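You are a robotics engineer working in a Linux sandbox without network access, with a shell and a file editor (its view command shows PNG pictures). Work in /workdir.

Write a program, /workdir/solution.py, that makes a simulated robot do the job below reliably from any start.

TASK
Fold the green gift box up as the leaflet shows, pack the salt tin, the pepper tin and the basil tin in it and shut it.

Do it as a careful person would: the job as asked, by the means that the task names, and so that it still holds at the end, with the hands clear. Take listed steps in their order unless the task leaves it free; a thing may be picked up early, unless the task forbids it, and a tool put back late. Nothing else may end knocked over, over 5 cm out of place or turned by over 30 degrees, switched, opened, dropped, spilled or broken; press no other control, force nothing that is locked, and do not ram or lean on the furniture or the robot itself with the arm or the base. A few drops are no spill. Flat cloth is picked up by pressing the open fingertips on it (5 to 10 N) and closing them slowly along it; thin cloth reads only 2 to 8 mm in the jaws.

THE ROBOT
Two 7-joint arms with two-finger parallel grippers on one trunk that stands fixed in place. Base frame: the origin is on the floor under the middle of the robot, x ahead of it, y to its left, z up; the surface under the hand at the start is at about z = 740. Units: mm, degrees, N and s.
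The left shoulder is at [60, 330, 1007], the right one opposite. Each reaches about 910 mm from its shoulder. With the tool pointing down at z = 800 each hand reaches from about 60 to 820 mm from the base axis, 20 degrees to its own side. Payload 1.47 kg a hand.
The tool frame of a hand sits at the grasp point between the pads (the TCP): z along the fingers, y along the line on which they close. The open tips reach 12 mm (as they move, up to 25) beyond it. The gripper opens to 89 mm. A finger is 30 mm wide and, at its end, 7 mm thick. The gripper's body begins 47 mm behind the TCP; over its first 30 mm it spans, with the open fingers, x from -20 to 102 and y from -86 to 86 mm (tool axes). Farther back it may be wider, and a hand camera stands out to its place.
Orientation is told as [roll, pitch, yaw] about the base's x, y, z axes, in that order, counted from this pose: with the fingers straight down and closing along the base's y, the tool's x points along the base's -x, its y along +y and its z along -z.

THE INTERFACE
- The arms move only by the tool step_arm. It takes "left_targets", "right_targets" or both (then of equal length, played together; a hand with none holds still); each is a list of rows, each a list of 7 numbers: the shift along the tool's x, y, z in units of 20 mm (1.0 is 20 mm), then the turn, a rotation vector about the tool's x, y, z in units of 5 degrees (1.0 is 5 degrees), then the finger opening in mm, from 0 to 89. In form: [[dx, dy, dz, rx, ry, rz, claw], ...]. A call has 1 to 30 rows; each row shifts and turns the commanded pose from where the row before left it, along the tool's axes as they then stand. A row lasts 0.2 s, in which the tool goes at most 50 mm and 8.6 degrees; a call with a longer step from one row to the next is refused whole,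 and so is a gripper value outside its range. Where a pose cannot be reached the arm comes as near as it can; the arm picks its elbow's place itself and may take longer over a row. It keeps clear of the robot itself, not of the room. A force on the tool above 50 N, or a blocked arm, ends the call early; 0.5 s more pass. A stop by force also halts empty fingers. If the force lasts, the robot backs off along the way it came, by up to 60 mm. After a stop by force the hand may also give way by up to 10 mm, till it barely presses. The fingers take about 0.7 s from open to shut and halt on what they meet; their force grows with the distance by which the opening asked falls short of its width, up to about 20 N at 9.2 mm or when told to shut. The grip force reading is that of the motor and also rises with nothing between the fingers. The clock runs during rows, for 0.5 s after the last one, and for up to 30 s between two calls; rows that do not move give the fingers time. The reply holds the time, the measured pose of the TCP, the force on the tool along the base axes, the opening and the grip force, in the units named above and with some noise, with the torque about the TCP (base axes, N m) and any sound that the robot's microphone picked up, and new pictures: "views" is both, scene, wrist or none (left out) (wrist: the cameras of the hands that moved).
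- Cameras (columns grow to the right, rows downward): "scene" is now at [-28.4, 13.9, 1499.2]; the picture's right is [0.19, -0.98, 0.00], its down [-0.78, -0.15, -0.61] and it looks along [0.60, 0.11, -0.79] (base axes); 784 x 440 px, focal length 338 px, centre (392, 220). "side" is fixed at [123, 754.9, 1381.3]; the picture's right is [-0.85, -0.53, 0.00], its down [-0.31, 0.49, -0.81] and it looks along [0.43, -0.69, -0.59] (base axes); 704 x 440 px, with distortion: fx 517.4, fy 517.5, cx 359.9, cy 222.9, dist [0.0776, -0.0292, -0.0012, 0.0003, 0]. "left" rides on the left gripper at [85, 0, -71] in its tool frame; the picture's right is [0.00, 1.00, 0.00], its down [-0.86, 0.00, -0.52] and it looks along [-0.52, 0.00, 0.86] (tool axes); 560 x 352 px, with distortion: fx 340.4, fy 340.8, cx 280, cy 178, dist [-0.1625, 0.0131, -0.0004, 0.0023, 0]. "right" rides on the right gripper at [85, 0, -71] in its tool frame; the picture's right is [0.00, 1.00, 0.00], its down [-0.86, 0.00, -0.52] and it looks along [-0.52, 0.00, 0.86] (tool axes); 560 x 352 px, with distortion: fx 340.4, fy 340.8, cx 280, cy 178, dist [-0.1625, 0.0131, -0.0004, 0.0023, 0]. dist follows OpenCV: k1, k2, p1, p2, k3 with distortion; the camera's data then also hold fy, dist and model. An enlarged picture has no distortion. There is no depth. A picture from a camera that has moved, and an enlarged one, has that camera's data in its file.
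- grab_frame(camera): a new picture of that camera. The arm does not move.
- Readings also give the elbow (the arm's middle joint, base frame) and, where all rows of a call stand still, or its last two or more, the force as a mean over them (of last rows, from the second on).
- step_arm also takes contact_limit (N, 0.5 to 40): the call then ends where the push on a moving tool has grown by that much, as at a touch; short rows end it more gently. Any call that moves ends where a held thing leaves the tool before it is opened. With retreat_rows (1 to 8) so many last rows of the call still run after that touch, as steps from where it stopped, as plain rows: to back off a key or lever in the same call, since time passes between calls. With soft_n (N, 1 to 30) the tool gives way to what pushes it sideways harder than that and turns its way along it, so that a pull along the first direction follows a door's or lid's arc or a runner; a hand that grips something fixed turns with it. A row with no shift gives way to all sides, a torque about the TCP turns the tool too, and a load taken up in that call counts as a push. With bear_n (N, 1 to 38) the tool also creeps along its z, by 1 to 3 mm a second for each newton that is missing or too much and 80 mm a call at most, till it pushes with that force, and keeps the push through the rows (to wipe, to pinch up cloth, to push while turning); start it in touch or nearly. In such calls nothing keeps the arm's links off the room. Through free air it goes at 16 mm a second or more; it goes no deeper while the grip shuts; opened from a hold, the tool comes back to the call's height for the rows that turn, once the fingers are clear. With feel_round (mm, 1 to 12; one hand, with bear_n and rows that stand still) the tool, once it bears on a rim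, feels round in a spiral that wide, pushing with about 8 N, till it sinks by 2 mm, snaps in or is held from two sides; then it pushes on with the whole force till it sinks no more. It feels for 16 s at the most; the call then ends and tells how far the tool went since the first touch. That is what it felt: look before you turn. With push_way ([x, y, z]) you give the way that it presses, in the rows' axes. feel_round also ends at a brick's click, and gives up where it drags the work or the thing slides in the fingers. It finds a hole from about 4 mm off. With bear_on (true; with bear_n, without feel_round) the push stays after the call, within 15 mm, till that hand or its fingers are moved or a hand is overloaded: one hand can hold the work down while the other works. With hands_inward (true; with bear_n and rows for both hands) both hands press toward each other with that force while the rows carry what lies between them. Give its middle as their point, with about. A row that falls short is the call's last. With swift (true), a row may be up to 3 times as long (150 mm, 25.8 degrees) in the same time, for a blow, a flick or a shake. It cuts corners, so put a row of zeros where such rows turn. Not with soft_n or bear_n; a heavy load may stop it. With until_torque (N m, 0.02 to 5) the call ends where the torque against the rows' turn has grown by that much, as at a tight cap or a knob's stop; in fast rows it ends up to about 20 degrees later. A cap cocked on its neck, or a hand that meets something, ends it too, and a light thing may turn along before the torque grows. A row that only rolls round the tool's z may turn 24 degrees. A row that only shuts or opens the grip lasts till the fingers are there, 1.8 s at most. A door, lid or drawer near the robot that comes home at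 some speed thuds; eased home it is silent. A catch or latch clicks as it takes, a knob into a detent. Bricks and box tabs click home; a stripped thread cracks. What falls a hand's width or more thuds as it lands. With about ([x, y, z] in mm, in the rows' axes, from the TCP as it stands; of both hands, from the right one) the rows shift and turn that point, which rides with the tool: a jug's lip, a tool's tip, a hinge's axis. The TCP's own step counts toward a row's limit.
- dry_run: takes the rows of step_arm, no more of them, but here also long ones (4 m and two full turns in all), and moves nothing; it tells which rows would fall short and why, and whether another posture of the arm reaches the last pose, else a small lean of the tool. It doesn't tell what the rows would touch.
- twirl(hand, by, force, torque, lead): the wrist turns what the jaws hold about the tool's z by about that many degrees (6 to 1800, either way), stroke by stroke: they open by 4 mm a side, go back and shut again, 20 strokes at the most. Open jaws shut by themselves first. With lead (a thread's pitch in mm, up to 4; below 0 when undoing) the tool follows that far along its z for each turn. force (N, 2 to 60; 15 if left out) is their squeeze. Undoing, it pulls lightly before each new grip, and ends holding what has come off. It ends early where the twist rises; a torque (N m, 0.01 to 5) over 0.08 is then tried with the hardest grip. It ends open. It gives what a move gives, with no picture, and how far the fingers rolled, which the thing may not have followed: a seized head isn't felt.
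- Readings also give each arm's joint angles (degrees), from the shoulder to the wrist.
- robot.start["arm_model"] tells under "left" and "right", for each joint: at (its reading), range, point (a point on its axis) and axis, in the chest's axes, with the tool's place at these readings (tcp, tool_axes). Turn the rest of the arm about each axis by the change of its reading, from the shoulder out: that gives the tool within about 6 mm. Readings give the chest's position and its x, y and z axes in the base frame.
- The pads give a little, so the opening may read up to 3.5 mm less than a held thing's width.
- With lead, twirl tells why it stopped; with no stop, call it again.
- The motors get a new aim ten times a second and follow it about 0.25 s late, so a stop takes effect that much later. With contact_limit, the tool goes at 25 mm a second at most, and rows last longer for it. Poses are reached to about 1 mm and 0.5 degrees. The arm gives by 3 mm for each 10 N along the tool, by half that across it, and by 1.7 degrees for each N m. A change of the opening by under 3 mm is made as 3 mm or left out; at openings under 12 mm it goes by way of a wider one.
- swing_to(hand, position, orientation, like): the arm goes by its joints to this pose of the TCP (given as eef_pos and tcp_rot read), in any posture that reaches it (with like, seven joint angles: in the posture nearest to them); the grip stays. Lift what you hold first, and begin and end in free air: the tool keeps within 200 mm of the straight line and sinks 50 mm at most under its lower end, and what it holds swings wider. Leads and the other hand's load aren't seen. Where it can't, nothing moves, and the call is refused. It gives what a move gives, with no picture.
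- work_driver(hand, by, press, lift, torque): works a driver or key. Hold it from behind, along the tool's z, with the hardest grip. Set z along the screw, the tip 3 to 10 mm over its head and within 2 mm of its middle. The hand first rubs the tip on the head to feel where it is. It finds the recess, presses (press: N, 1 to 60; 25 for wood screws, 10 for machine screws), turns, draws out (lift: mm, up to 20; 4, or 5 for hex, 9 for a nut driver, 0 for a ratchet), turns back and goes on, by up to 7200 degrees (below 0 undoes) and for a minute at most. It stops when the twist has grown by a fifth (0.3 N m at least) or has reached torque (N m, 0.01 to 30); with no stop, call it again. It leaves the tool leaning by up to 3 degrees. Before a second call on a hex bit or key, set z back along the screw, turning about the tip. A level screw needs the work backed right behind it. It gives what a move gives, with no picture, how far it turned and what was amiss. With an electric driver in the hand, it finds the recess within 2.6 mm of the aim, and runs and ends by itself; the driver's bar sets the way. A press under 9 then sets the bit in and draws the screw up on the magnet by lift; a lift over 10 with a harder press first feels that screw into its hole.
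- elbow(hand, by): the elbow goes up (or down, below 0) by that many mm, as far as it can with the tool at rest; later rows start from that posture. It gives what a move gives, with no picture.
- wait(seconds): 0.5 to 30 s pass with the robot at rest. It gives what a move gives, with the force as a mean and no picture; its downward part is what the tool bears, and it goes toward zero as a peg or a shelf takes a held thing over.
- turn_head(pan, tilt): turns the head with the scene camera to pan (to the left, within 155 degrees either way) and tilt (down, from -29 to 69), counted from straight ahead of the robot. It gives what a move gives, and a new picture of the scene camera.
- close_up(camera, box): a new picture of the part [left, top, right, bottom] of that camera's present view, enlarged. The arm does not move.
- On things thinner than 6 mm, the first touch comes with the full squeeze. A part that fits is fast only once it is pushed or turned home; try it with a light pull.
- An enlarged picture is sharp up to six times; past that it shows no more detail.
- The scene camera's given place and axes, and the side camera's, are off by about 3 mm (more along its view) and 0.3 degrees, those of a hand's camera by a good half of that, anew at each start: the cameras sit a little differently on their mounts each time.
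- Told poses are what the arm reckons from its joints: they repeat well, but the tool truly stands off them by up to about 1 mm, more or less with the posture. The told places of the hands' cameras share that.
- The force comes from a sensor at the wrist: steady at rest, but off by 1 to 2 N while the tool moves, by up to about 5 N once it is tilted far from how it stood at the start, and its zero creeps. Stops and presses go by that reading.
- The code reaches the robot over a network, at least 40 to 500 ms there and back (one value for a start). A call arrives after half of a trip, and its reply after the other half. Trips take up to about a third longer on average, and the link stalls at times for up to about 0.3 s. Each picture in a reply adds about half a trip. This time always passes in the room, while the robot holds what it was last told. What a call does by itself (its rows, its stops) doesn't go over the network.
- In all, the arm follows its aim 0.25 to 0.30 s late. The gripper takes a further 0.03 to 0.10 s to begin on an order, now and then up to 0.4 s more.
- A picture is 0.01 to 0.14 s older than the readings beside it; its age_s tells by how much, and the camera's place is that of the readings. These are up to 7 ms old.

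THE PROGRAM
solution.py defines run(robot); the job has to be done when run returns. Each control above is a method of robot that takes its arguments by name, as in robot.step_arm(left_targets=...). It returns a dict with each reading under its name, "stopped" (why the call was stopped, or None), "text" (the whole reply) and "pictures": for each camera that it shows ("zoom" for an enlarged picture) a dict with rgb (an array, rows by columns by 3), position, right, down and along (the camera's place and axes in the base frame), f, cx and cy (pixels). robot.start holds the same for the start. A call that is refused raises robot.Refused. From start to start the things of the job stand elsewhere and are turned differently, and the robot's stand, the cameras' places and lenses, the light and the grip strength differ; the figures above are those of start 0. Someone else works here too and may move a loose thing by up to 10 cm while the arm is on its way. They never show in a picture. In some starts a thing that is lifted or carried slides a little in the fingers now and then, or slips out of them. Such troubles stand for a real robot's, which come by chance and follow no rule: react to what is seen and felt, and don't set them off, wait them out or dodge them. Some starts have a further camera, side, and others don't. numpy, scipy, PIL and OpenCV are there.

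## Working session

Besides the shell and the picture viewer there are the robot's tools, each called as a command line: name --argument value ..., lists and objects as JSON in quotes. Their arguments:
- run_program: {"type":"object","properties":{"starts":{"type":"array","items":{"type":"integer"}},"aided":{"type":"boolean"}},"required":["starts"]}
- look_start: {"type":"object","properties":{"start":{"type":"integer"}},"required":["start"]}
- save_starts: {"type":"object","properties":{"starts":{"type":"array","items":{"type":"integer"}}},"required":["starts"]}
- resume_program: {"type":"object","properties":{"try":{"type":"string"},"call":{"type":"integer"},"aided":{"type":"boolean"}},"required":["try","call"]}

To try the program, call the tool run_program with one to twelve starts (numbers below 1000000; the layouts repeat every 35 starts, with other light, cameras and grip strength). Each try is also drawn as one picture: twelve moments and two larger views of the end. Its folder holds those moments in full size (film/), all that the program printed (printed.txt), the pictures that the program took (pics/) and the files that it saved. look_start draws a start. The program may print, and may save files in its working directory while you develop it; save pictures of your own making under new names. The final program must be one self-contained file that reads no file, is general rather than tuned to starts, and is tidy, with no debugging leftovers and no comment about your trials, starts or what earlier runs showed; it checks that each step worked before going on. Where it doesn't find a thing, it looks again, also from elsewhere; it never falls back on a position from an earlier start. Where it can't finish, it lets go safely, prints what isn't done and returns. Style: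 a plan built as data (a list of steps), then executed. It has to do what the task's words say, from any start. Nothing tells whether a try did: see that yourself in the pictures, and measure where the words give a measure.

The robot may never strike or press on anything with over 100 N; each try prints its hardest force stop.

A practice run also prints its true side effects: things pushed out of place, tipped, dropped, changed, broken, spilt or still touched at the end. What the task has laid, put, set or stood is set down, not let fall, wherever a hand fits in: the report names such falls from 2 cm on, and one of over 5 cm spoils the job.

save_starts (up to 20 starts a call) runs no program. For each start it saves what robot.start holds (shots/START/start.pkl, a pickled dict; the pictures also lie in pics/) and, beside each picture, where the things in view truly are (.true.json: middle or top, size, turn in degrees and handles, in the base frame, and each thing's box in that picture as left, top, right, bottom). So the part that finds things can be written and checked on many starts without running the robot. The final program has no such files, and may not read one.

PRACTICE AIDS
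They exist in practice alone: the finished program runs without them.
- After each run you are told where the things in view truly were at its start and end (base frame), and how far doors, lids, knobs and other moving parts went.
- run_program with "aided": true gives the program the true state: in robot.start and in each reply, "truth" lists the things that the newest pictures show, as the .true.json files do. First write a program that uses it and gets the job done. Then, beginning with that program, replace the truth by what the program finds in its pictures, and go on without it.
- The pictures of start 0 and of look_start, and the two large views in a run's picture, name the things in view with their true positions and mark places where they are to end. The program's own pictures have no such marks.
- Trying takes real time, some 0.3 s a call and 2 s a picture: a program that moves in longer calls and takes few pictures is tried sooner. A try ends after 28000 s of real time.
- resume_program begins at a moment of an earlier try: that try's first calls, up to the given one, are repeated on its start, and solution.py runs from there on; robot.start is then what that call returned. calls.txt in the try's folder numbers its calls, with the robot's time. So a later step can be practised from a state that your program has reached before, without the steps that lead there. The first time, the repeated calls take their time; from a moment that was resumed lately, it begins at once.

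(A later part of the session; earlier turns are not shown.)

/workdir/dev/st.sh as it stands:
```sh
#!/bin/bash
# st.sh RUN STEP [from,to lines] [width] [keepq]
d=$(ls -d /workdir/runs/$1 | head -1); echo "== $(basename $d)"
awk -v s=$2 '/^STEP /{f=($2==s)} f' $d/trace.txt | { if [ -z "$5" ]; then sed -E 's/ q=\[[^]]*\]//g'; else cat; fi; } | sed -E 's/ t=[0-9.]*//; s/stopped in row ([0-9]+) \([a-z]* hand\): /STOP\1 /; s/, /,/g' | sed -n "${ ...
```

run_program --starts '[22,27,31,92,97,101]' --aided true

```text
start 22: the program ran to its end; ended at 939 s after 455 calls; force stops 0; side effects: none; picture: runs/101_start22/film.png
truly, at the start (base frame, mm): green gift box middle [534.0, 22.0, 741.0], turned -95.0 degrees; salt tin middle [755.0, 361.0, 749.0], turned 77.0 degrees; green gift box inside top [538.0, 21.0, 743.0], turned -95.0 degrees; pepper tin middle [564.0, -348.0, 749.0], turned 16.0 degrees; basil tin middle [723.0, -255.0, 749.0], turned -84.0 degrees; green gift box left front ear middle [460.0, 137.0, 741.0], turned to -0.0 degrees (shut 90.0, open 0.0); green gift box left outer wall middle [545.0, 141.0, 741.0], turned to -0.0 degrees (shut 90.0, open 0.0); green gift box front wall middle [449.0, 29.0, 741.0], turned to -0.0 degrees (shut 90.0, open 0.0); green gift box left wall top middle [548.0, 176.0, 741.0], turned to 0.0 degrees (shut 90.0, open 0.0); green gift box left inner wall middle [551.0, 210.0, 741.0], turned to 0.0 degrees (shut 90.0, open 0.0); green gift box right inner wall middle [517.0, -167.0, 741.0], turned to 0.0 degrees (shut 90.0, open 0.0); green gift box right front ear middle [441.0, -79.0, 741.0], turned to -0.0 degrees (shut 90.0, open 0.0); green gift box right wall top middle [520.0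, -133.0, 741.0], turned to 0.0 degrees (shut 90.0, open 0.0); green gift box right outer wall middle [524.0, -98.0, 741.0], turned to -0.0 degrees (shut 90.0, open 0.0); green gift box left back ear middle [627.0, 123.0, 741.0], turned to 0.0 degrees (shut 90.0, open 0.0); green gift box right back ear middle [608.0, -94.0, 741.0], turned to 0.0 degrees (shut 90.0, open 0.0)
truly, at the end (base frame, mm): green gift box middle [534.0, 22.0, 741.0], turned -90.0 degrees; salt tin middle [519.0, 215.0, 760.0], turned -19.0 degrees; green gift box inside top [538.0, 22.0, 743.0], turned -90.0 degrees; pepper tin middle [564.0, -348.0, 749.0], turned 16.0 degrees; basil tin middle [723.0, -255.0, 749.0], turned -84.0 degrees; green gift box left lid wing middle [581.0, 99.0, 862.0], turned to 91.4 degrees (shut 90.0, open 0.0); green gift box left wall top middle [534.0, 107.0, 804.0], turned to 93.5 degrees (shut 90.0, open 0.0); green gift box left front ear middle [503.0, 107.0, 772.0], turned to 89.5 degrees (shut 90.0, open 0.0); green gift box left outer wall middle [534.0, 111.0, 773.0], turned to 89.6 degrees (shut 90.0, open 0.0); green gift box left inner wall middle [534.0, 103.0, 773.0], turned to 85.8 degrees (shut 90.0, open 0.0); green gift box right lid wing middle [582.0, -55.0, 862.0], turned to 88.3 degrees (shut 90.0, open 0.0); green gift box left back ear middle [564.0, 107.0, 771.0], turned to 89.5 degrees (shut 90.0, open 0.0); green gift box right wall top middle [535.0, -63.0, 805.0], turned to 90.4 degrees (shut 90.0, open 0.0); green gift box tuck flap middle [599.0, 22.0, 924.0], turned to 63.7 degrees (shut 90.0, open 0.0); green gift box right front ear middle [504.0, -63.0, 772.0], turned to 89.5 degrees (shut 90.0, open 0.0); green gift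 box right outer wall middle [535.0, -67.0, 773.0], turned to 89.6 degrees (shut 90.0, open 0.0)
truly, parts that move: green gift box left front ear turns from 90 (shut) to 0 (open) degrees: -0 at the start, -27.2 to 145.6 on the way, 89.5 at the end; green gift box left outer wall turns from 90 (shut) to 0 (open) degrees: -0 at the start, -0 to 90.4 on the way, 89.6 at the end; green gift box front wall turns from 90 (shut) to 0 (open) degrees: -0 at the start, -0 to 146.2 on the way, 89.5 at the end; green gift box left wall top turns from 90 (shut) to 0 (open) degrees: 0 at the start, 0 to 94.6 on the way, 93.5 at the end; green gift box left inner wall turns from 90 (shut) to 0 (open) degrees: 0 at the start, 0 to 110.7 on the way, 85.8 at the end; green gift box right inner wall turns from 90 (shut) to 0 (open) degrees: 0 at the start, 0 to 116.8 on the way, 88.9 at the end; green gift box right front ear turns from 90 (shut) to 0 (open) degrees: -0 at the start, -27.2 to 145.5 on the way, 89.5 at the end; green gift box right wall top turns from 90 (shut) to 0 (open) degrees: 0 at the start, 0 to 91.7 on the way, 90.4 at the end
Trouble in 'pack the salt tin': the left hand has no proper hold
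Trouble in 'pack the salt tin': the left hand found nothing under it
Trouble in 'pack the salt tin': the left hand found nothing under it
Trouble in 'pack the salt tin': the left hand found nothing under it
Trouble in 'pack the salt tin': the left hand found nothing under it
Not done: 16 pack the salt tin

start 27: the program ran to its end; ended at 1529 s after 662 calls; force stops 1, the hardest at 60 N; side effects: none; picture: runs/101_start27/film.png
truly, at the start (base frame, mm): green gift box middle [604.0, -188.0, 741.0], turned 32.0 degrees; salt tin middle [525.0, 215.0, 749.0], turned -90.0 degrees; green gift box inside top [602.0, -185.0, 743.0], turned 32.0 degrees; pepper tin middle [542.0, -386.0, 749.0], turned 169.0 degrees; basil tin middle [758.0, -377.0, 749.0], turned 113.0 degrees; green gift box tuck flap middle [470.0, 22.0, 741.0], turned to -0.0 degrees (shut 90.0, open 0.0); green gift box lid middle [513.0, -45.0, 741.0], turned to -0.0 degrees (shut 90.0, open 0.0); green gift box left inner wall middle [444.0, -290.0, 741.0], turned to -0.0 degrees (shut 90.0, open 0.0); green gift box left wall top middle [473.0, -271.0, 741.0], turned to -0.0 degrees (shut 90.0, open 0.0); green gift box left lid wing middle [428.0, -99.0, 741.0], turned to 0.0 degrees (shut 90.0, open 0.0); green gift box right lid wing middle [597.0, 9.0, 741.0], turned to 0.0 degrees (shut 90.0, open 0.0); green gift box left outer wall middle [503.0, -253.0, 741.0], turned to -0.0 degrees (shut 90.0, open 0.0); green gift box left front ear middle [557.0, -317.0, 741.0], turned to -0.0 degrees (shut 90.0, open 0.0); green gift box back wall middle [558.0, -116.0, 741.0], turned to -0.0 degrees (shut 90.0, open 0.0); green gift box left back ear middle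 [467.0, -176.0, 741.0], turned to 0.0 degrees (shut 90.0, open 0.0); green gift box right back ear middle [650.0, -59.0, 741.0], turned to 0.0 degrees (shut 90.0, open 0.0)
truly, at the end (base frame, mm): green gift box middle [526.0, -51.0, 741.0], turned -91.0 degrees; salt tin middle [531.0, -9.0, 752.0], turned 179.0 degrees; green gift box inside top [530.0, -51.0, 743.0], turned -91.0 degrees; pepper tin middle [532.0, -95.0, 752.0], turned -180.0 degrees; basil tin middle [532.0, -51.0, 752.0], turned 180.0 degrees; green gift box right wall top middle [524.0, -136.0, 804.0], turned to 90.8 degrees (shut 90.0, open 0.0); green gift box right front ear middle [493.0, -135.0, 772.0], turned to 89.5 degrees (shut 90.0, open 0.0); green gift box right outer wall middle [523.0, -140.0, 773.0], turned to 89.6 degrees (shut 90.0, open 0.0); green gift box right lid wing middle [525.0, -128.0, 779.0], turned to 89.3 degrees (shut 90.0, open 0.0); green gift box right inner wall middle [524.0, -132.0, 773.0], turned to 88.6 degrees (shut 90.0, open 0.0); green gift box right back ear middle [553.0, -137.0, 771.0], turned to 89.5 degrees (shut 90.0, open 0.0); green gift box lid middle [526.0, -51.0, 803.0], turned to 91.0 degrees (shut 90.0, open 0.0); green gift box front wall middle [471.0, -50.0, 773.0], turned to 89.3 degrees (shut 90.0, open 0.0); green gift box tuck flap middle [474.0, -50.0, 773.0], turned to 88.6 degrees (shut 90.0, open 0.0); green gift box left wall top middle [528.0, 34.0, 804.0], turned to 90.6 degrees (shut 90.0, open 0.0); green gift box left front ear middle [497.0, 35.0, 772.0], turned to 89.5 degrees (shut 90.0, open 0.0)
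truly, parts that move: green gift box tuck flap turns from 90 (shut) to 0 (open) degrees: -0 at the start, -0.6 to 118.4 on the way, 88.6 at the end; green gift box lid turns from 90 (shut) to 0 (open) degrees: -0 at the start, -19.1 to 91 on the way, 91 at the end; green gift box left inner wall turns from 90 (shut) to 0 (open) degrees: -0 at the start, -0 to 110.7 on the way, 88.7 at the end; green gift box left wall top turns from 90 (shut) to 0 (open) degrees: -0 at the start, -0 to 94 on the way, 90.6 at the end; green gift box left lid wing turns from 90 (shut) to 0 (open) degrees: 0 at the start, 0 to 149 on the way, 89 at the end; green gift box right lid wing turns from 90 (shut) to 0 (open) degrees: 0 at the start, -3.3 to 150.9 on the way, 89.3 at the end; green gift box left outer wall turns from 90 (shut) to 0 (open) degrees: -0 at the start, -0 to 90.5 on the way, 89.6 at the end; green gift box left front ear turns from 90 (shut) to 0 (open) degrees: -0 at the start, -25.3 to 146.1 on the way, 89.5 at the end
Trouble in 'pack the basil tin': the right hand has no proper hold
Trouble in 'pack the basil tin': stopped in row 2 (right hand): the force on the tool passed its limit at 60 N (the readings are from after the stop); the commanded pose is now the measured one
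ok 662

start 31: the program ran to its end; ended at 1089 s after 565 calls; force stops 0; side effects: none; picture: runs/101_start31/film.png
truly, at the start (base frame, mm): green gift box middle [571.0, -102.0, 741.0], turned -57.0 degrees; salt tin middle [601.0, 233.0, 749.0], turned -152.0 degrees; green gift box inside top [574.0, -100.0, 743.0], turned -57.0 degrees; pepper tin middle [669.0, -379.0, 749.0], turned -84.0 degrees; basil tin middle [561.0, -347.0, 749.0], turned 118.0 degrees; green gift box left inner wall middle [469.0, 57.0, 741.0], turned to 0.0 degrees (shut 90.0, open 0.0); green gift box left wall top middle [487.0, 28.0, 741.0], turned to 0.0 degrees (shut 90.0, open 0.0); green gift box left outer wall middle [506.0, -1.0, 741.0], turned to -0.0 degrees (shut 90.0, open 0.0); green gift box left front ear middle [441.0, -56.0, 741.0], turned to -0.0 degrees (shut 90.0, open 0.0); green gift box left back ear middle [583.0, 35.0, 741.0], turned to 0.0 degrees (shut 90.0, open 0.0); green gift box right front ear middle [558.0, -239.0, 741.0], turned to -0.0 degrees (shut 90.0, open 0.0); green gift box front wall middle [499.0, -148.0, 741.0], turned to 0.0 degrees (shut 90.0, open 0.0); green gift box right inner wall middle [672.0, -262.0, 741.0], turned to 0.0 degrees (shut 90.0, open 0.0); green gift box right wall top middle [654.0, -233.0, 741.0], turned to 0.0 degrees (shut 90.0, open 0.0); green gift box left lid wing middle [660.0, 74.0, 741.0], turned to 0.0 degrees (shut 90.0, open 0.0); green gift box right outer wall middle [635.0, -203.0, 741.0], turned to -0.0 degrees (shut 90.0, open 0.0)
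truly, at the end (base frame, mm): green gift box middle [520.0, -26.0, 741.0], turned -91.0 degrees; salt tin middle [525.0, 19.0, 752.0], turned 178.0 degrees; green gift box inside top [524.0, -26.0, 743.0], turned -91.0 degrees; pepper tin middle [524.0, -66.0, 752.0], turned -1.0 degrees; green gift box right wall top middle [518.0, -111.0, 804.0], turned to 90.9 degrees (shut 90.0, open 0.0); green gift box right outer wall middle [518.0, -115.0, 773.0], turned to 89.6 degrees (shut 90.0, open 0.0); green gift box right lid wing middle [519.0, -104.0, 780.0], turned to 89.0 degrees (shut 90.0, open 0.0); green gift box right inner wall middle [518.0, -108.0, 773.0], turned to 88.4 degrees (shut 90.0, open 0.0); green gift box right back ear middle [548.0, -112.0, 771.0], turned to 89.5 degrees (shut 90.0, open 0.0); green gift box left wall top middle [522.0, 59.0, 805.0], turned to 90.1 degrees (shut 90.0, open 0.0); green gift box left front ear middle [492.0, 60.0, 772.0], turned to 89.5 degrees (shut 90.0, open 0.0); green gift box left outer wall middle [522.0, 62.0, 773.0], turned to 89.6 degrees (shut 90.0, open 0.0); green gift box left lid wing middle [523.0, 51.0, 780.0], turned to 89.0 degrees (shut 90.0, open 0.0); green gift box left inner wall middle [522.0, 55.0, 774.0], turned to 89.2 degrees (shut 90.0, open 0.0); green gift box lid middle [521.0, -26.0, 803.0], turned to 90.4 degrees (shut 90.0, open 0.0); green gift box left back ear middle [552.0, 58.0, 771.0], turned to 89.5 degrees (shut 90.0, open 0.0)
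truly, parts that move: green gift box left inner wall turns from 90 (shut) to 0 (open) degrees: 0 at the start, 0 to 110.8 on the way, 89.2 at the end; green gift box left wall top turns from 90 (shut) to 0 (open) degrees: 0 at the start, 0 to 92.3 on the way, 90.1 at the end; green gift box left outer wall turns from 90 (shut) to 0 (open) degrees: -0 at the start, -0 to 90.4 on the way, 89.6 at the end; green gift box left front ear turns from 90 (shut) to 0 (open) degrees: -0 at the start, -25.3 to 146.1 on the way, 89.5 at the end; green gift box left back ear turns from 90 (shut) to 0 (open) degrees: 0 at the start, -0.8 to 151.4 on the way, 89.5 at the end; green gift box right front ear turns from 90 (shut) to 0 (open) degrees: -0 at the start, -25.3 to 146.5 on the way, 89.5 at the end; green gift box front wall turns from 90 (shut) to 0 (open) degrees: 0 at the start, 0 to 145.6 on the way, 89.2 at the end; green gift box right inner wall turns from 90 (shut) to 0 (open) degrees: 0 at the start, 0 to 114 on the way, 88.4 at the end
Trouble in 'move tins out of the way': the left hand has no proper hold
ok 565

start 92: the program ran to its end; ended at 1131 s after 542 calls; force stops 0; side effects: none; picture: runs/101_start92/film.png
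truly, at the start (base frame, mm): green gift box middle [534.0, 22.0, 741.0], turned -95.0 degrees; salt tin middle [755.0, 361.0, 749.0], turned 77.0 degrees; green gift box inside top [538.0, 21.0, 743.0], turned -95.0 degrees; pepper tin middle [564.0, -348.0, 749.0], turned 16.0 degrees; basil tin middle [723.0, -255.0, 749.0], turned -84.0 degrees; green gift box right inner wall middle [517.0, -167.0, 741.0], turned to 0.0 degrees (shut 90.0, open 0.0); green gift box right front ear middle [441.0, -79.0, 741.0], turned to -0.0 degrees (shut 90.0, open 0.0); green gift box right wall top middle [520.0, -133.0, 741.0], turned to 0.0 degrees (shut 90.0, open 0.0); green gift box right outer wall middle [524.0, -98.0, 741.0], turned to -0.0 degrees (shut 90.0, open 0.0); green gift box left front ear middle [460.0, 137.0, 741.0], turned to -0.0 degrees (shut 90.0, open 0.0); green gift box left outer wall middle [545.0, 141.0, 741.0], turned to -0.0 degrees (shut 90.0, open 0.0); green gift box left wall top middle [548.0, 176.0, 741.0], turned to 0.0 degrees (shut 90.0, open 0.0); green gift box front wall middle [449.0, 29.0, 741.0], turned to -0.0 degrees (shut 90.0, open 0.0); green gift box right back ear middle [608.0, -94.0, 741.0], turned to 0.0 degrees (shut 90.0, open 0.0); green gift box left inner wall middle [551.0, 210.0, 741.0], turned to 0.0 degrees (shut 90.0, open 0.0); green gift box left back ear middle [627.0, 123.0, 741.0], turned to 0.0 degrees (shut 90.0, open 0.0)
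truly, at the end (base frame, mm): green gift box middle [524.0, 20.0, 741.0], turned -91.0 degrees; salt tin middle [529.0, 60.0, 752.0], turned -2.0 degrees; green gift box inside top [528.0, 20.0, 743.0], turned -91.0 degrees; pepper tin middle [527.0, -24.0, 752.0], turned -1.0 degrees; basil tin middle [530.0, 18.0, 752.0], turned -2.0 degrees; green gift box left wall top middle [525.0, 105.0, 804.0], turned to 91.7 degrees (shut 90.0, open 0.0); green gift box left front ear middle [495.0, 105.0, 772.0], turned to 89.5 degrees (shut 90.0, open 0.0); green gift box left outer wall middle [525.0, 108.0, 773.0], turned to 89.6 degrees (shut 90.0, open 0.0); green gift box left lid wing middle [526.0, 97.0, 779.0], turned to 89.1 degrees (shut 90.0, open 0.0); green gift box left inner wall middle [525.0, 101.0, 773.0], turned to 87.7 degrees (shut 90.0, open 0.0); green gift box right wall top middle [522.0, -66.0, 804.0], turned to 90.5 degrees (shut 90.0, open 0.0); green gift box left back ear middle [555.0, 104.0, 771.0], turned to 89.5 degrees (shut 90.0, open 0.0); green gift box right front ear middle [491.0, -65.0, 772.0], turned to 89.5 degrees (shut 90.0, open 0.0); green gift box right outer wall middle [522.0, -69.0, 773.0], turned to 89.6 degrees (shut 90.0, open 0.0); green gift box right lid wing middle [523.0, -58.0, 779.0], turned to 89.0 degrees (shut 90.0, open 0.0); green gift box right inner wall middle [522.0, -62.0, 773.0], turned to 88.9 degrees (shut 90.0, open 0.0)
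truly, parts that move: green gift box right inner wall turns from 90 (shut) to 0 (open) degrees: 0 at the start, 0 to 115.9 on the way, 88.9 at the end; green gift box right front ear turns from 90 (shut) to 0 (open) degrees: -0 at the start, -27.9 to 144.9 on the way, 89.5 at the end; green gift box right wall top turns from 90 (shut) to 0 (open) degrees: 0 at the start, 0 to 91.5 on the way, 90.5 at the end; green gift box right outer wall turns from 90 (shut) to 0 (open) degrees: -0 at the start, -0 to 90.4 on the way, 89.6 at the end; green gift box left front ear turns from 90 (shut) to 0 (open) degrees: -0 at the start, -27.9 to 146.3 on the way, 89.5 at the end; green gift box left outer wall turns from 90 (shut) to 0 (open) degrees: -0 at the start, -0 to 90.4 on the way, 89.6 at the end; green gift box left wall top turns from 90 (shut) to 0 (open) degrees: 0 at the start, 0 to 93.4 on the way, 91.7 at the end; green gift box front wall turns from 90 (shut) to 0 (open) degrees: -0 at the start, -0 to 146.9 on the way, 89.3 at the end
ok 542

start 97: the program ran to its end; ended at 1159 s after 588 calls; force stops 0; side effects: none; picture: runs/101_start97/film.png
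truly, at the start (base frame, mm): green gift box middle [604.0, -188.0, 741.0], turned 32.0 degrees; salt tin middle [525.0, 215.0, 749.0], turned -90.0 degrees; green gift box inside top [602.0, -185.0, 743.0], turned 32.0 degrees; pepper tin middle [542.0, -386.0, 749.0], turned 169.0 degrees; basil tin middle [758.0, -377.0, 749.0], turned 113.0 degrees; green gift box tuck flap middle [470.0, 22.0, 741.0], turned to -0.0 degrees (shut 90.0, open 0.0); green gift box lid middle [513.0, -45.0, 741.0], turned to -0.0 degrees (shut 90.0, open 0.0); green gift box left lid wing middle [428.0, -99.0, 741.0], turned to 0.0 degrees (shut 90.0, open 0.0); green gift box right lid wing middle [597.0, 9.0, 741.0], turned to 0.0 degrees (shut 90.0, open 0.0); green gift box back wall middle [558.0, -116.0, 741.0], turned to -0.0 degrees (shut 90.0, open 0.0); green gift box left front ear middle [557.0, -317.0, 741.0], turned to -0.0 degrees (shut 90.0, open 0.0); green gift box left inner wall middle [444.0, -290.0, 741.0], turned to -0.0 degrees (shut 90.0, open 0.0); green gift box left wall top middle [473.0, -271.0, 741.0], turned to -0.0 degrees (shut 90.0, open 0.0); green gift box left back ear middle [467.0, -176.0, 741.0], turned to 0.0 degrees (shut 90.0, open 0.0); green gift box right back ear middle [650.0, -59.0, 741.0], turned to 0.0 degrees (shut 90.0, open 0.0); green gift box left outer wall middle [503.0, -253.0, 741.0], turned to -0.0 degrees (shut 90.0, open 0.0)
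truly, at the end (base frame, mm): green gift box middle [534.0, -50.0, 741.0], turned -89.0 degrees; salt tin middle [543.0, -9.0, 752.0], turned 179.0 degrees; green gift box inside top [538.0, -50.0, 743.0], turned -89.0 degrees; pepper tin middle [543.0, -93.0, 752.0], turned -178.0 degrees; basil tin middle [540.0, -50.0, 752.0], turned -180.0 degrees; green gift box right wall top middle [536.0, -136.0, 805.0], turned to 89.7 degrees (shut 90.0, open 0.0); green gift box right front ear middle [505.0, -136.0, 772.0], turned to 89.5 degrees (shut 90.0, open 0.0); green gift box right outer wall middle [536.0, -139.0, 773.0], turned to 89.6 degrees (shut 90.0, open 0.0); green gift box right lid wing middle [537.0, -128.0, 779.0], turned to 89.5 degrees (shut 90.0, open 0.0); green gift box right inner wall middle [536.0, -132.0, 774.0], turned to 89.7 degrees (shut 90.0, open 0.0); green gift box right back ear middle [566.0, -135.0, 771.0], turned to 89.5 degrees (shut 90.0, open 0.0); green gift box lid middle [534.0, -50.0, 802.0], turned to 91.2 degrees (shut 90.0, open 0.0); green gift box front wall middle [480.0, -52.0, 773.0], turned to 89.3 degrees (shut 90.0, open 0.0); green gift box tuck flap middle [483.0, -52.0, 772.0], turned to 88.4 degrees (shut 90.0, open 0.0); green gift box left wall top middle [532.0, 35.0, 804.0], turned to 92.3 degrees (shut 90.0, open 0.0); green gift box left front ear middle [501.0, 34.0, 772.0], turned to 89.5 degrees (shut 90.0, open 0.0)
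truly, parts that move: green gift box tuck flap turns from 90 (shut) to 0 (open) degrees: -0 at the start, -0.4 to 117.3 on the way, 88.4 at the end; green gift box lid turns from 90 (shut) to 0 (open) degrees: -0 at the start, -37.2 to 91.2 on the way, 91.2 at the end; green gift box left lid wing turns from 90 (shut) to 0 (open) degrees: 0 at the start, 0 to 150.8 on the way, 89.4 at the end; green gift box right lid wing turns from 90 (shut) to 0 (open) degrees: 0 at the start, -2.9 to 151.2 on the way, 89.5 at the end; green gift box back wall turns from 90 (shut) to 0 (open) degrees: -0 at the start, -0.1 to 135.2 on the way, 91.1 at the end; green gift box left front ear turns from 90 (shut) to 0 (open) degrees: -0 at the start, -25.9 to 144.1 on the way, 89.5 at the end; green gift box left inner wall turns from 90 (shut) to 0 (open) degrees: -0 at the start, -0 to 112.9 on the way, 87 at the end; green gift box left wall top turns from 90 (shut) to 0 (open) degrees: -0 at the start, -0 to 93.5 on the way, 92.3 at the end
ok 588

start 101: the program ran to its end; ended at 1228 s after 585 calls; force stops 0; side effects: none; picture: runs/101_start101/film.png
truly, at the start (base frame, mm): green gift box middle [571.0, -102.0, 741.0], turned -57.0 degrees; salt tin middle [601.0, 233.0, 749.0], turned -152.0 degrees; green gift box inside top [574.0, -100.0, 743.0], turned -57.0 degrees; pepper tin middle [669.0, -379.0, 749.0], turned -84.0 degrees; basil tin middle [561.0, -347.0, 749.0], turned 118.0 degrees; green gift box left inner wall middle [469.0, 57.0, 741.0], turned to 0.0 degrees (shut 90.0, open 0.0); green gift box left wall top middle [487.0, 28.0, 741.0], turned to 0.0 degrees (shut 90.0, open 0.0); green gift box left outer wall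 middle [506.0, -1.0, 741.0], turned to -0.0 degrees (shut 90.0, open 0.0); green gift box left back ear middle [583.0, 35.0, 741.0], turned to 0.0 degrees (shut 90.0, open 0.0); green gift box left front ear middle [441.0, -56.0, 741.0], turned to -0.0 degrees (shut 90.0, open 0.0); green gift box right front ear middle [558.0, -239.0, 741.0], turned to -0.0 degrees (shut 90.0, open 0.0); green gift box front wall middle [499.0, -148.0, 741.0], turned to 0.0 degrees (shut 90.0, open 0.0); green gift box left lid wing middle [660.0, 74.0, 741.0], turned to 0.0 degrees (shut 90.0, open 0.0); green gift box back wall middle [643.0, -56.0, 741.0], turned to -0.0 degrees (shut 90.0, open 0.0); green gift box right outer wall middle [635.0, -203.0, 741.0], turned to -0.0 degrees (shut 90.0, open 0.0); green gift box right wall top middle [654.0, -233.0, 741.0], turned to 0.0 degrees (shut 90.0, open 0.0)
truly, at the end (base frame, mm): green gift box middle [530.0, -24.0, 741.0], turned -93.0 degrees; salt tin middle [540.0, 18.0, 752.0], turned 175.0 degrees; green gift box inside top [534.0, -25.0, 743.0], turned -93.0 degrees; pepper tin middle [538.0, -67.0, 752.0], turned -2.0 degrees; basil tin middle [537.0, -24.0, 752.0], turned 176.0 degrees; green gift box right wall top middle [526.0, -110.0, 805.0], turned to 90.4 degrees (shut 90.0, open 0.0); green gift box right front ear middle [496.0, -108.0, 772.0], turned to 89.5 degrees (shut 90.0, open 0.0); green gift box right outer wall middle [526.0, -113.0, 773.0], turned to 89.6 degrees (shut 90.0, open 0.0); green gift box right lid wing middle [528.0, -101.0, 779.0], turned to 89.9 degrees (shut 90.0, open 0.0); green gift box right inner wall middle [526.0, -106.0, 773.0], turned to 88.9 degrees (shut 90.0, open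 0.0); green gift box right back ear middle [556.0, -111.0, 771.0], turned to 89.5 degrees (shut 90.0, open 0.0); green gift box left wall top middle [534.0, 61.0, 805.0], turned to 89.6 degrees (shut 90.0, open 0.0); green gift box left front ear middle [503.0, 62.0, 772.0], turned to 89.5 degrees (shut 90.0, open 0.0); green gift box left outer wall middle [534.0, 64.0, 773.0], turned to 89.6 degrees (shut 90.0, open 0.0); green gift box left lid wing middle [535.0, 53.0, 779.0], turned to 89.5 degrees (shut 90.0, open 0.0); green gift box left inner wall middle [534.0, 57.0, 774.0], turned to 89.8 degrees (shut 90.0, open 0.0)
truly, parts that move: green gift box left inner wall turns from 90 (shut) to 0 (open) degrees: 0 at the start, 0 to 116.9 on the way, 89.8 at the end; green gift box left wall top turns from 90 (shut) to 0 (open) degrees: 0 at the start, 0 to 93.1 on the way, 89.6 at the end; green gift box left outer wall turns from 90 (shut) to 0 (open) degrees: -0 at the start, -0 to 90.4 on the way, 89.6 at the end; green gift box left back ear turns from 90 (shut) to 0 (open) degrees: 0 at the start, -1.3 to 148.9 on the way, 89.5 at the end; green gift box left front ear turns from 90 (shut) to 0 (open) degrees: -0 at the start, -30.4 to 148 on the way, 89.5 at the end; green gift box right front ear turns from 90 (shut) to 0 (open) degrees: -0 at the start, -30.4 to 145.5 on the way, 89.5 at the end; green gift box front wall turns from 90 (shut) to 0 (open) degrees: 0 at the start, 0 to 147.6 on the way, 89.3 at the end; green gift box left lid wing turns from 90 (shut) to 0 (open) degrees: 0 at the start, 0 to 150.9 on the way, 89.5 at the end
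Trouble in 'fold the back wall up': the left hand has no proper hold
ok 585
```

```bash
cd /workdir; dev/st.sh 101_start22 16 1,90 200 | sed -E 's/\|.*//' 
```

```text
== 101_start22
STEP 16 pack the salt tin (call 347) table=[436.7,438.7,-351.3]
  [348] close_up
  [349] close_up
TIN salt [756.1,361.5,76.0] err=[1.1,0.5,-1.0]
  [350] close_up
TIN pepper [564.2,-350.0,16.0] err=[0.2,-2.0,0.0]
  [351] close_up
TIN basil [723.3,-256.4,95.0] err=[0.3,-1.4,-1.0]
  [352] dry_run
  [353] pick_tin/approach L p=[745,338,942] F=[0,1,0] g=60.0  
  [354] pick_tin/approach L p=[744,337,869] F=[0,0,0] g=60.0  
  [355] hand_view/wait L p=[744,337,869] F=[0,1,0] g=60.0 R p=[441,-340,1020] F=[0,0,-1] g=40.1  
  [356] grab_frame
TIN salt [753.9,360.5,78.0] err=[-1.1,-0.5,1.0]
  [357] take/approach L p=[749,350,800] F=[0,0,0] g=60.0  
  [358] take/slide_on L p=[752,356,771] F=[0,0,0] g=60.0  
  [359] slide_on/grip L p=[752,356,771] F=[0,1,0] g=40.3  
  [360] slide_on/wait L p=[752,356,771] F=[0,0,0] g=40.3 R p=[441,-340,1020] F=[0,0,-1] g=40.1  
  [361] pack_tin/pick_tin L p=[752,356,806] F=[0,0,0] g=40.3  
  [362] pack_tin L p=[543,280,848] F=[0,0,-1] g=40.3  
  [363] pack_tin L p=[511,190,848] F=[1,1,0] g=28.1 STOP5 the held thing left the tool;  
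  [364] pack_tin L p=[527,45,816] F=[0,0,0] g=28.1  
  [365] let_go L p=[510,44,901] F=[1,0,0] g=28.1  
  [366] rest/lift L p=[510,45,1021] F=[0,0,0] g=28.1  
  [367] rest L p=[441,342,1020] F=[0,0,0] g=28.1  
  [368] rest L p=[440,341,1020] F=[0,0,0] g=28.1  
  [369] close_up
LOOK [369] [533.5,20.1,0.4] err=[-0.5,-1.9,0.4] LID=-15/-18? tu=60/64 lw=92/91 rw=88/88 0.6s [-193.0,-15.0,-19,90,20.0] [370.0,30.0,16] [277.0,189.0,-84]
  [370] look_inside/look_inside R p=[524,-16,984] F=[0,0,0] g=88.8  
  [371] hand_view/wait L p=[440,340,1020] F=[0,0,0] g=28.1 R p=[524,-16,984] F=[0,0,0] g=88.8  
  [372] grab_frame
  [373] rest/lift R p=[523,-16,1020] F=[0,0,0] g=88.8  
  [374] look_inside/rest R p=[440,-340,1020] F=[1,0,-1] g=88.8  
  [375] look_inside/rest R p=[440,-340,1020] F=[1,0,-1] g=88.8  
INSIDE
  [376] close_up
  [377] close_up
TIN salt [540.1,238.7,162.0] err=[21.1,23.7,1.0]
  [378] close_up
TIN pepper [564.2,-350.0,16.0] err=[0.2,-2.0,0.0]
  [379] close_up
TIN basil [723.3,-256.5,96.0] err=[0.3,-1.5,0.0]
  [380] lower_onto/approach L p=[541,292,940] F=[0,1,0] g=0.0  
  [381] lower_onto/approach L p=[540,292,903] F=[1,0,0] g=0.0  
  [382] drag_tin/lower_onto L p=[540,273,852] F=[0,0,0] g=0.0  
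  [383] drag_tin/lower_onto L p=[540,247,790] F=[1,1,0] g=0.0  
  [384] lower_onto/touch_down L p=[540,248,776] F=[1,0,0] g=0.0  
  [385] let_go L p=[540,279,855] F=[0,1,0] g=0.0  
  [386] rest/lift L p=[540,279,1020] F=[0,0,0] g=0.0  
  [387] rest L p=[440,340,1019] F=[0,1,0] g=0.0  
  [388] rest L p=[440,340,1020] F=[0,1,0] g=0.0  
  [389] close_up
LOOK [389] [533.7,20.1,0.4] err=[-0.3,-1.9,0.4] LID=-15/-18? tu=60/64 lw=92/91 rw=88/88 0.6s [-193.0,-15.0,-19,90,20.0] [370.0,30.0,16] [277.0,189.0,-84]
  [390] look_inside/look_inside R p=[523,-16,986] F=[0,1,0] g=88.8  
  [391] hand_view/wait L p=[440,340,1020] F=[0,1,0] g=0.0 R p=[523,-16,986] F=[0,0,0] g=88.8  
  [392] grab_frame
  [393] rest/lift R p=[523,-16,1021] F=[0,1,0] g=88.8  
  [394] look_inside/rest R p=[440,-340,1020] F=[0,0,-1] g=88.8  
  [395] look_inside/rest R p=[441,-339,1020] F=[1,0,0] g=88.8  
INSIDE
  [396] close_up
  [397] close_up
TIN salt [540.5,238.7,160.0] err=[21.5,23.7,-1.0]
  [398] close_up
TIN pepper [564.2,-350.0,16.0] err=[0.2,-2.0,0.0]
  [399] close_up
TIN basil [723.3,-256.3,96.0] err=[0.3,-1.3,0.0]
  [400] lower_onto/approach L p=[541,293,940] F=[0,1,1] g=0.0  
  [401] lower_onto/approach L p=[541,293,902] F=[1,1,0] g=0.0  
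  [402] drag_tin/lower_onto L p=[540,272,851] F=[0,1,0] g=0.0  
  [403] drag_tin/lower_onto L p=[541,248,790] F=[0,0,1] g=0.0  
  [404] lower_onto/touch_down L p=[541,248,776] F=[0,0,1] g=0.0  
  [405] let_go L p=[541,280,856] F=[0,0,0] g=0.0  
  [406] rest/lift L p=[540,279,1022] F=[0,1,0] g=0.0  
  [407] rest L p=[440,339,1020] F=[0,0,1] g=0.0  
  [408] rest L p=[440,340,1021] F=[0,1,0] g=0.0  
  [409] close_up
LOOK [409] [533.5,20.1,0.4] err=[-0.5,-1.9,0.4] LID=-15/-18? tu=60/64 lw=91/91 rw=88/88 0.6s [-193.0,-15.0,-19,90,20.0] [370.0,30.0,16] [277.0,189.0,-84]
  [410] look_inside/look_inside R p=[524,-17,984] F=[1,-1,-1] g=88.8  
  [411] hand_view/wait L p=[440,340,1020] F=[0,0,0] g=0.0 R p=[523,-16,985] F=[0,0,0] g=88.8  
  [412] grab_frame
  [413] rest/lift R p=[523,-17,1020] F=[0,0,0] g=88.8  
  [414] look_inside/rest R p=[440,-341,1020] F=[1,0,0] g=88.8  
  [415] look_inside/rest R p=[441,-340,1020] F=[0,0,0] g=88.8  
INSIDE
  [416] close_up
  [417] close_up
TIN salt [543.4,237.7,161.0] err=[24.4,22.7,0.0]
  [418] close_up
TIN pepper [564.6,-350.0,16.0] err=[0.6,-2.0,0.0]
```

```bash
cd /workdir; dev/st.sh 101_start27 20 1,110 200 | sed -E 's/\|.*//' 
```

```text
== 101_start27
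STEP 20 pack the basil tin (call 491) table=[436.8,291.6,-498.4]
  [492] close_up
  [493] close_up
TIN basil [759.2,-377.3,114.0] err=[1.2,-0.3,1.0]
  [494] dry_run
  [495] pick_tin/approach R p=[741,-353,941] F=[0,0,0] g=59.5  
  [496] pick_tin/approach R p=[742,-354,869] F=[0,0,0] g=59.5  
  [497] hand_view/wait L p=[440,340,1020] F=[0,0,0] g=0.0 R p=[741,-354,869] F=[0,0,0] g=59.5  
  [498] grab_frame
TIN basil [757.1,-374.4,113.0] err=[-0.9,2.6,0.0]
  [499] take/approach R p=[750,-364,801] F=[0,0,-1] g=59.5  
  [500] take/slide_on R p=[754,-370,772] F=[0,0,-1] g=59.5  
  [501] slide_on/grip R p=[754,-370,772] F=[0,0,-1] g=27.6  
  [502] slide_on/wait L p=[440,340,1020] F=[0,0,0] g=0.0 R p=[754,-370,772] F=[0,0,-1] g=27.6  
  [503] let_go R p=[743,-354,854] F=[0,0,-1] g=27.6  
  [504] rest/lift R p=[743,-353,1019] F=[0,0,-1] g=27.6  
  [505] rest R p=[440,-338,1020] F=[0,0,-1] g=27.6  
  [506] rest R p=[440,-339,1020] F=[0,0,0] g=27.6  
  [507] close_up
LOOK [507] [532.3,-52.2,1.4] err=[-1.7,0.8,0.4] LID=-15/-17 tu=60/62 lw=88/88 rw=90/90 0.6s [-51.0,1.9,0] [55.1,4.0,0] [373.3,299.5,-68]
  [508] look_inside/look_inside R p=[523,-88,985] F=[0,0,-1] g=88.9  
  [509] hand_view/wait L p=[440,340,1020] F=[-1,0,0] g=0.0 R p=[523,-88,985] F=[0,0,0] g=88.9  
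  [510] grab_frame
  [511] rest/lift R p=[523,-88,1020] F=[0,0,0] g=88.9  
  [512] look_inside/rest R p=[440,-340,1020] F=[0,0,-1] g=88.9  
  [513] look_inside/rest R p=[440,-340,1020] F=[0,0,-1] g=88.9  
TIN salt [534.5,0.6,2.0] err=[-0.5,2.6,1.0]
TIN pepper [538.2,-106.1,1.0] err=[-0.8,1.9,0.0]
INSIDE salt=[-53,3,1]/[-51.0,1.9,12.0]y0t0 pepper=[54,5,0]/[55.1,4.0,12.0]y0t0
  [514] close_up
  [515] close_up
TIN basil [841.9,-421.7,114.0] err=[1.9,-0.7,1.0]
  [516] dry_run
  [517] pick_tin/approach R p=[802,-395,941] F=[0,1,-1] g=59.8  
  [518] pick_tin/approach R p=[803,-394,868] F=[0,0,-1] g=59.8  
  [519] hand_view/wait L p=[440,340,1020] F=[0,0,0] g=0.0 R p=[803,-395,868] F=[0,0,-1] g=59.8  
  [520] grab_frame
TIN basil [839.2,-419.0,114.0] err=[-0.8,2.0,1.0]
  [521] take/approach R p=[822,-407,803] F=[0,1,-1] g=59.8  
  [522] take/slide_on R p=[832,-415,776] F=[-1,1,-1] g=59.8  
  [523] slide_on/grip R p=[832,-415,776] F=[0,1,0] g=41.6  
  [524] slide_on/wait L p=[440,340,1020] F=[0,0,0] g=0.0 R p=[832,-415,776] F=[0,1,0] g=41.6  
  [525] pack_tin/pick_tin R p=[831,-414,811] F=[0,0,-1] g=41.6  
  [526] pack_tin R p=[549,-313,848] F=[0,0,-1] g=41.6  
  [527] pack_tin R p=[528,-48,832] F=[-4,-2,22] g=41.6  
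  [528] pack_tin/set_down R p=[533,-44,832] F=[0,-1,2] g=41.6 STOP2 the force on the tool passed  
  [529] let_go R p=[533,-44,832] F=[0,0,1] g=41.6 STOP1 the force on the tool changed 
  [530] let_go/grip R p=[532,-45,832] F=[0,0,0] g=59.8  
  [531] let_go R p=[513,-50,914] F=[0,0,-1] g=59.8  
  [532] rest/lift R p=[515,-48,1019] F=[0,0,0] g=59.8  
  [533] rest R p=[439,-339,1023] F=[0,0,-1] g=59.8  
  [534] rest R p=[440,-340,1020] F=[0,0,0] g=59.8  
  [535] close_up
  [536] close_up
  [537] close_up
LOOK [537] [542.4,67.9,1.4] err=[-0.6,0.9,0.4] LID=-15/-17 tu=60/62 lw=88/88 rw=90/89 2.5s [-47.0,-0.2,2] [59.1,5.0,0] [127.8,-12.2,17]
  [538] look_inside/look_inside R p=[533,32,985] F=[0,0,-1] g=88.9  
  [539] hand_view/wait L p=[440,340,1020] F=[0,0,0] g=0.0 R p=[534,31,984] F=[0,0,0] g=88.9  
  [540] grab_frame
  [541] rest/lift R p=[533,31,1020] F=[0,0,-1] g=88.9  
  [542] look_inside/rest R p=[440,-340,1020] F=[0,0,-1] g=88.9  
  [543] look_inside/rest R p=[440,-340,1019] F=[0,0,-1] g=88.9  
TIN salt [540.4,116.6,3.0] err=[-1.6,2.6,0.0]
TIN pepper [547.0,10.9,1.0] err=[-2.0,2.9,0.0]
INSIDE salt=[-49,-1,2]/[-47.0,-0.2,12.0]y2t0 pepper=[57,3,0]/[59.1,5.0,12.0]y0t0
  [544] take/approach L p=[488,105,880] F=[0,0,1] g=39.9  
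  [545] take/approach L p=[487,104,853] F=[-1,0,0] g=39.9  
  [546] take/slide_on L p=[487,105,799] F=[-1,0,0] g=39.9  
  [547] slide_on/grip L p=[487,105,799] F=[-1,0,0] g=2.8  
  [548] slide_on/wait L p=[487,105,799] F=[-1,0,0] g=2.8 R p=[440,-340,1019] F=[0,0,-1] g=88.9  
  [549] centre_box/hold_front L p=[483,-14,799] F=[-1,0,0] g=2.8  
  [550] release/grip L p=[483,-14,799] F=[-1,0,0] g=30.1  
  [551] centre_box/release L p=[483,-14,869] F=[-1,0,0] g=30.1  
  [552] rest/lift L p=[484,-13,1020] F=[0,0,1] g=30.1  
  [553] centre_box/rest L p=[439,340,1020] F=[-1,-1,0] g=30.1  
  [554] centre_box/rest L p=[441,340,1020] F=[-1,0,0] g=30.1  
  [555] close_up
LOOK [555] [535.9,-51.7,0.5] err=[-1.1,0.3,0.5] LID=-15/-17 tu=59/62 lw=88/88 rw=89/89 0.8s [-46.0,-1.0,3] [59.0,4.0,1] [111.0,-14.0,0]
  [556] close_up
  [557] close_up
TIN basil [522.3,-161.7,0.0] err=[-0.7,1.3,0.0]
  [558] lower_onto/approach R p=[522,-216,940] F=[0,0,0] g=0.0  
  [559] lower_onto/approach R p=[522,-216,904] F=[0,0,-1] g=0.0  
  [560] drag_tin/lower_onto R p=[522,-195,851] F=[0,0,0] g=0.0  
  [561] drag_tin/lower_onto R p=[522,-171,790] F=[0,0,0] g=0.0  
  [562] lower_onto/touch_down R p=[522,-171,782] F=[0,0,0] g=0.0 STOP8 the force on the tool changed 
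  [563] drag_tin/press R p=[523,-171,782] F=[-2,-1,7] g=0.0  
  [564] park_tin/drag_tin R p=[523,-315,782] F=[1,2,4] g=0.0  
  [565] park_tin/drag_tin R p=[522,-348,782] F=[0,0,5] g=0.0  
  [566] park_tin/drag_tin R p=[522,-347,800] F=[0,0,-1] g=0.0  
  [567] park_tin/drag_tin R p=[521,-381,883] F=[0,0,-1] g=0.0  
  [568] approach/lift R p=[522,-381,937] F=[0,0,-1] g=0.0  
  [569] pick_tin/approach R p=[496,-338,937] F=[0,0,-1] g=59.8  
  [570] pick_tin/approach R p=[495,-337,864] F=[0,0,-1] g=59.8  
  [571] hand_view/wait L p=[441,340,1020] F=[-1,-1,0] g=30.1 R p=[495,-338,865] F=[0,0,-1] g=59.8  
  [572] grab_frame
TIN basil [519.5,-339.5,0.0] err=[-2.5,0.5,0.0]
  [573] take/approach R p=[507,-339,796] F=[0,0,-1] g=59.8  
  [574] take/slide_on R p=[514,-339,767] F=[0,0,-1] g=59.8  
  [575] slide_on/grip R p=[514,-339,767] F=[0,0,0] g=39.9  
  [576] slide_on/wait L p=[441,340,1020] F=[-1,-1,0] g=30.1 R p=[514,-339,767] F=[0,0,0] g=39.9  
  [577] pack_tin/pick_tin R p=[514,-339,802] F=[0,0,-1] g=39.9  
  [578] pack_tin R p=[548,-311,845] F=[0,0,-1] g=39.9  
  [579] pack_tin R p=[529,-51,814] F=[0,1,-1] g=39.9  
  [580] pack_tin/set_down R p=[532,-51,790] F=[0,0,-1] g=39.9  
  [581] set_down/touch_down R p=[532,-51,778] F=[0,0,0] g=39.9 STOP4 the force on the tool changed 
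  [582] set_down/grip R p=[532,-51,778] F=[0,0,0] g=44.1  
  [583] pack_tin/set_down R p=[531,-51,803] F=[0,0,-1] g=44.1  
  [584] pack_tin R p=[548,-312,849] F=[0,0,0] g=44.1  
  [585] rest/lift R p=[548,-311,1022] F=[-1,0,-1] g=44.1  
```

```bash
cd /workdir; ls runs/101_start22/pics | grep png | tail -30 | tr '\n' ' '; cat dev/mont.py; cat dev/boxmoves.py; for p in 093 094 095 096 097 098 099 101; do python3 dev/boxmoves.py $p 40; done 2>&1 | tail -30
```

```text
398_zoom.png 399_zoom.png 400_zoom.png 405_left.png 419_zoom.png 422_right.png 426_zoom.png 427_zoom.png 428_zoom.png 429_zoom.png 440_zoom.png 443_right.png 447_zoom.png 448_zoom.png 449_zoom.png 450_zoom.png 460_zoom.png 463_right.png 468_zoom.png 469_zoom.png 470_zoom.png 471_zoom.png 481_zoom.png 484_right.png 488_zoom.png 489_zoom.png 490_zoom.png 491_zoom.png 502_zoom.png 505_right.png import sys
from PIL import Image, ImageDraw
out=sys.argv[1]; cols=int(sys.argv[2]); fs=sys.argv[3:]
ims=[Image.open(f).convert('RGB') for f in fs]
w=max(i.width for i in ims); h=max(i.height for i in ims)
sc=min(1,1900/(w*cols)); w=int(w*sc); h=int(h*sc)
W=Image.new('RGB',(w*cols,h*((len(ims)+cols-1)//cols)))
for i,im in enumerate(ims):
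    im=im.resize((int(im.width*sc),int(im.height*sc)),Image.LANCZOS); ImageDraw.Draw(im).text((4,2),fs[i].split('/')[-1],fill=(255,255,0))
    W.paste(im,((i%cols)*w,(i//cols)*h))
W.save(out)
import re,glob,sys
for f in sorted(glob.glob(f'/workdir/runs/{sys.argv[1]}*/trace.txt')):
    last=None; step=None
    for l in open(f):
        if l.startswith('STEP'): step=int(l.split()[1])
        m=re.search(r'@(-?\d+),(-?\d+),(-?\d+)',l)
        if not m: continue
        p=[int(x) for x in m.groups()]
        name=l.split()[2] if len(l.split())>2 else ''
        if last and (((p[0]-last[0])**2+(p[1]-last[1])**2)**.5>float(sys.argv[2]) or abs(p[2]-last[2])>4) and not re.search('shift_blank|hold_front|lift_back|raise_side',name):
            print(f[14:-10],step,l.split()[0],name,last,p)
        last=p
101_start27 20 [527] pack_tin [534, -53, 1] [540, 61, 1]
```

```bash
cd /workdir; python3 dev/mont.py /tmp/m.png 2 runs/101_start22/pics/426_zoom.png runs/101_start22/pics/427_zoom.png runs/101_start22/pics/419_zoom.png runs/101_start22/pics/428_zoom.png; cat runs/101_start22/pics/427_zoom.json
```

```text
{"position": [-28.9, 0.1, 1496.8], "right": [0.0011, -1.0, 0.0], "down": [-0.8097, -0.0009, -0.5869], "along": [0.5869, 0.0007, -0.8097], "f": 2927.4, "cx": 1115.6, "cy": 264.0, "age_s": 0.041}
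```

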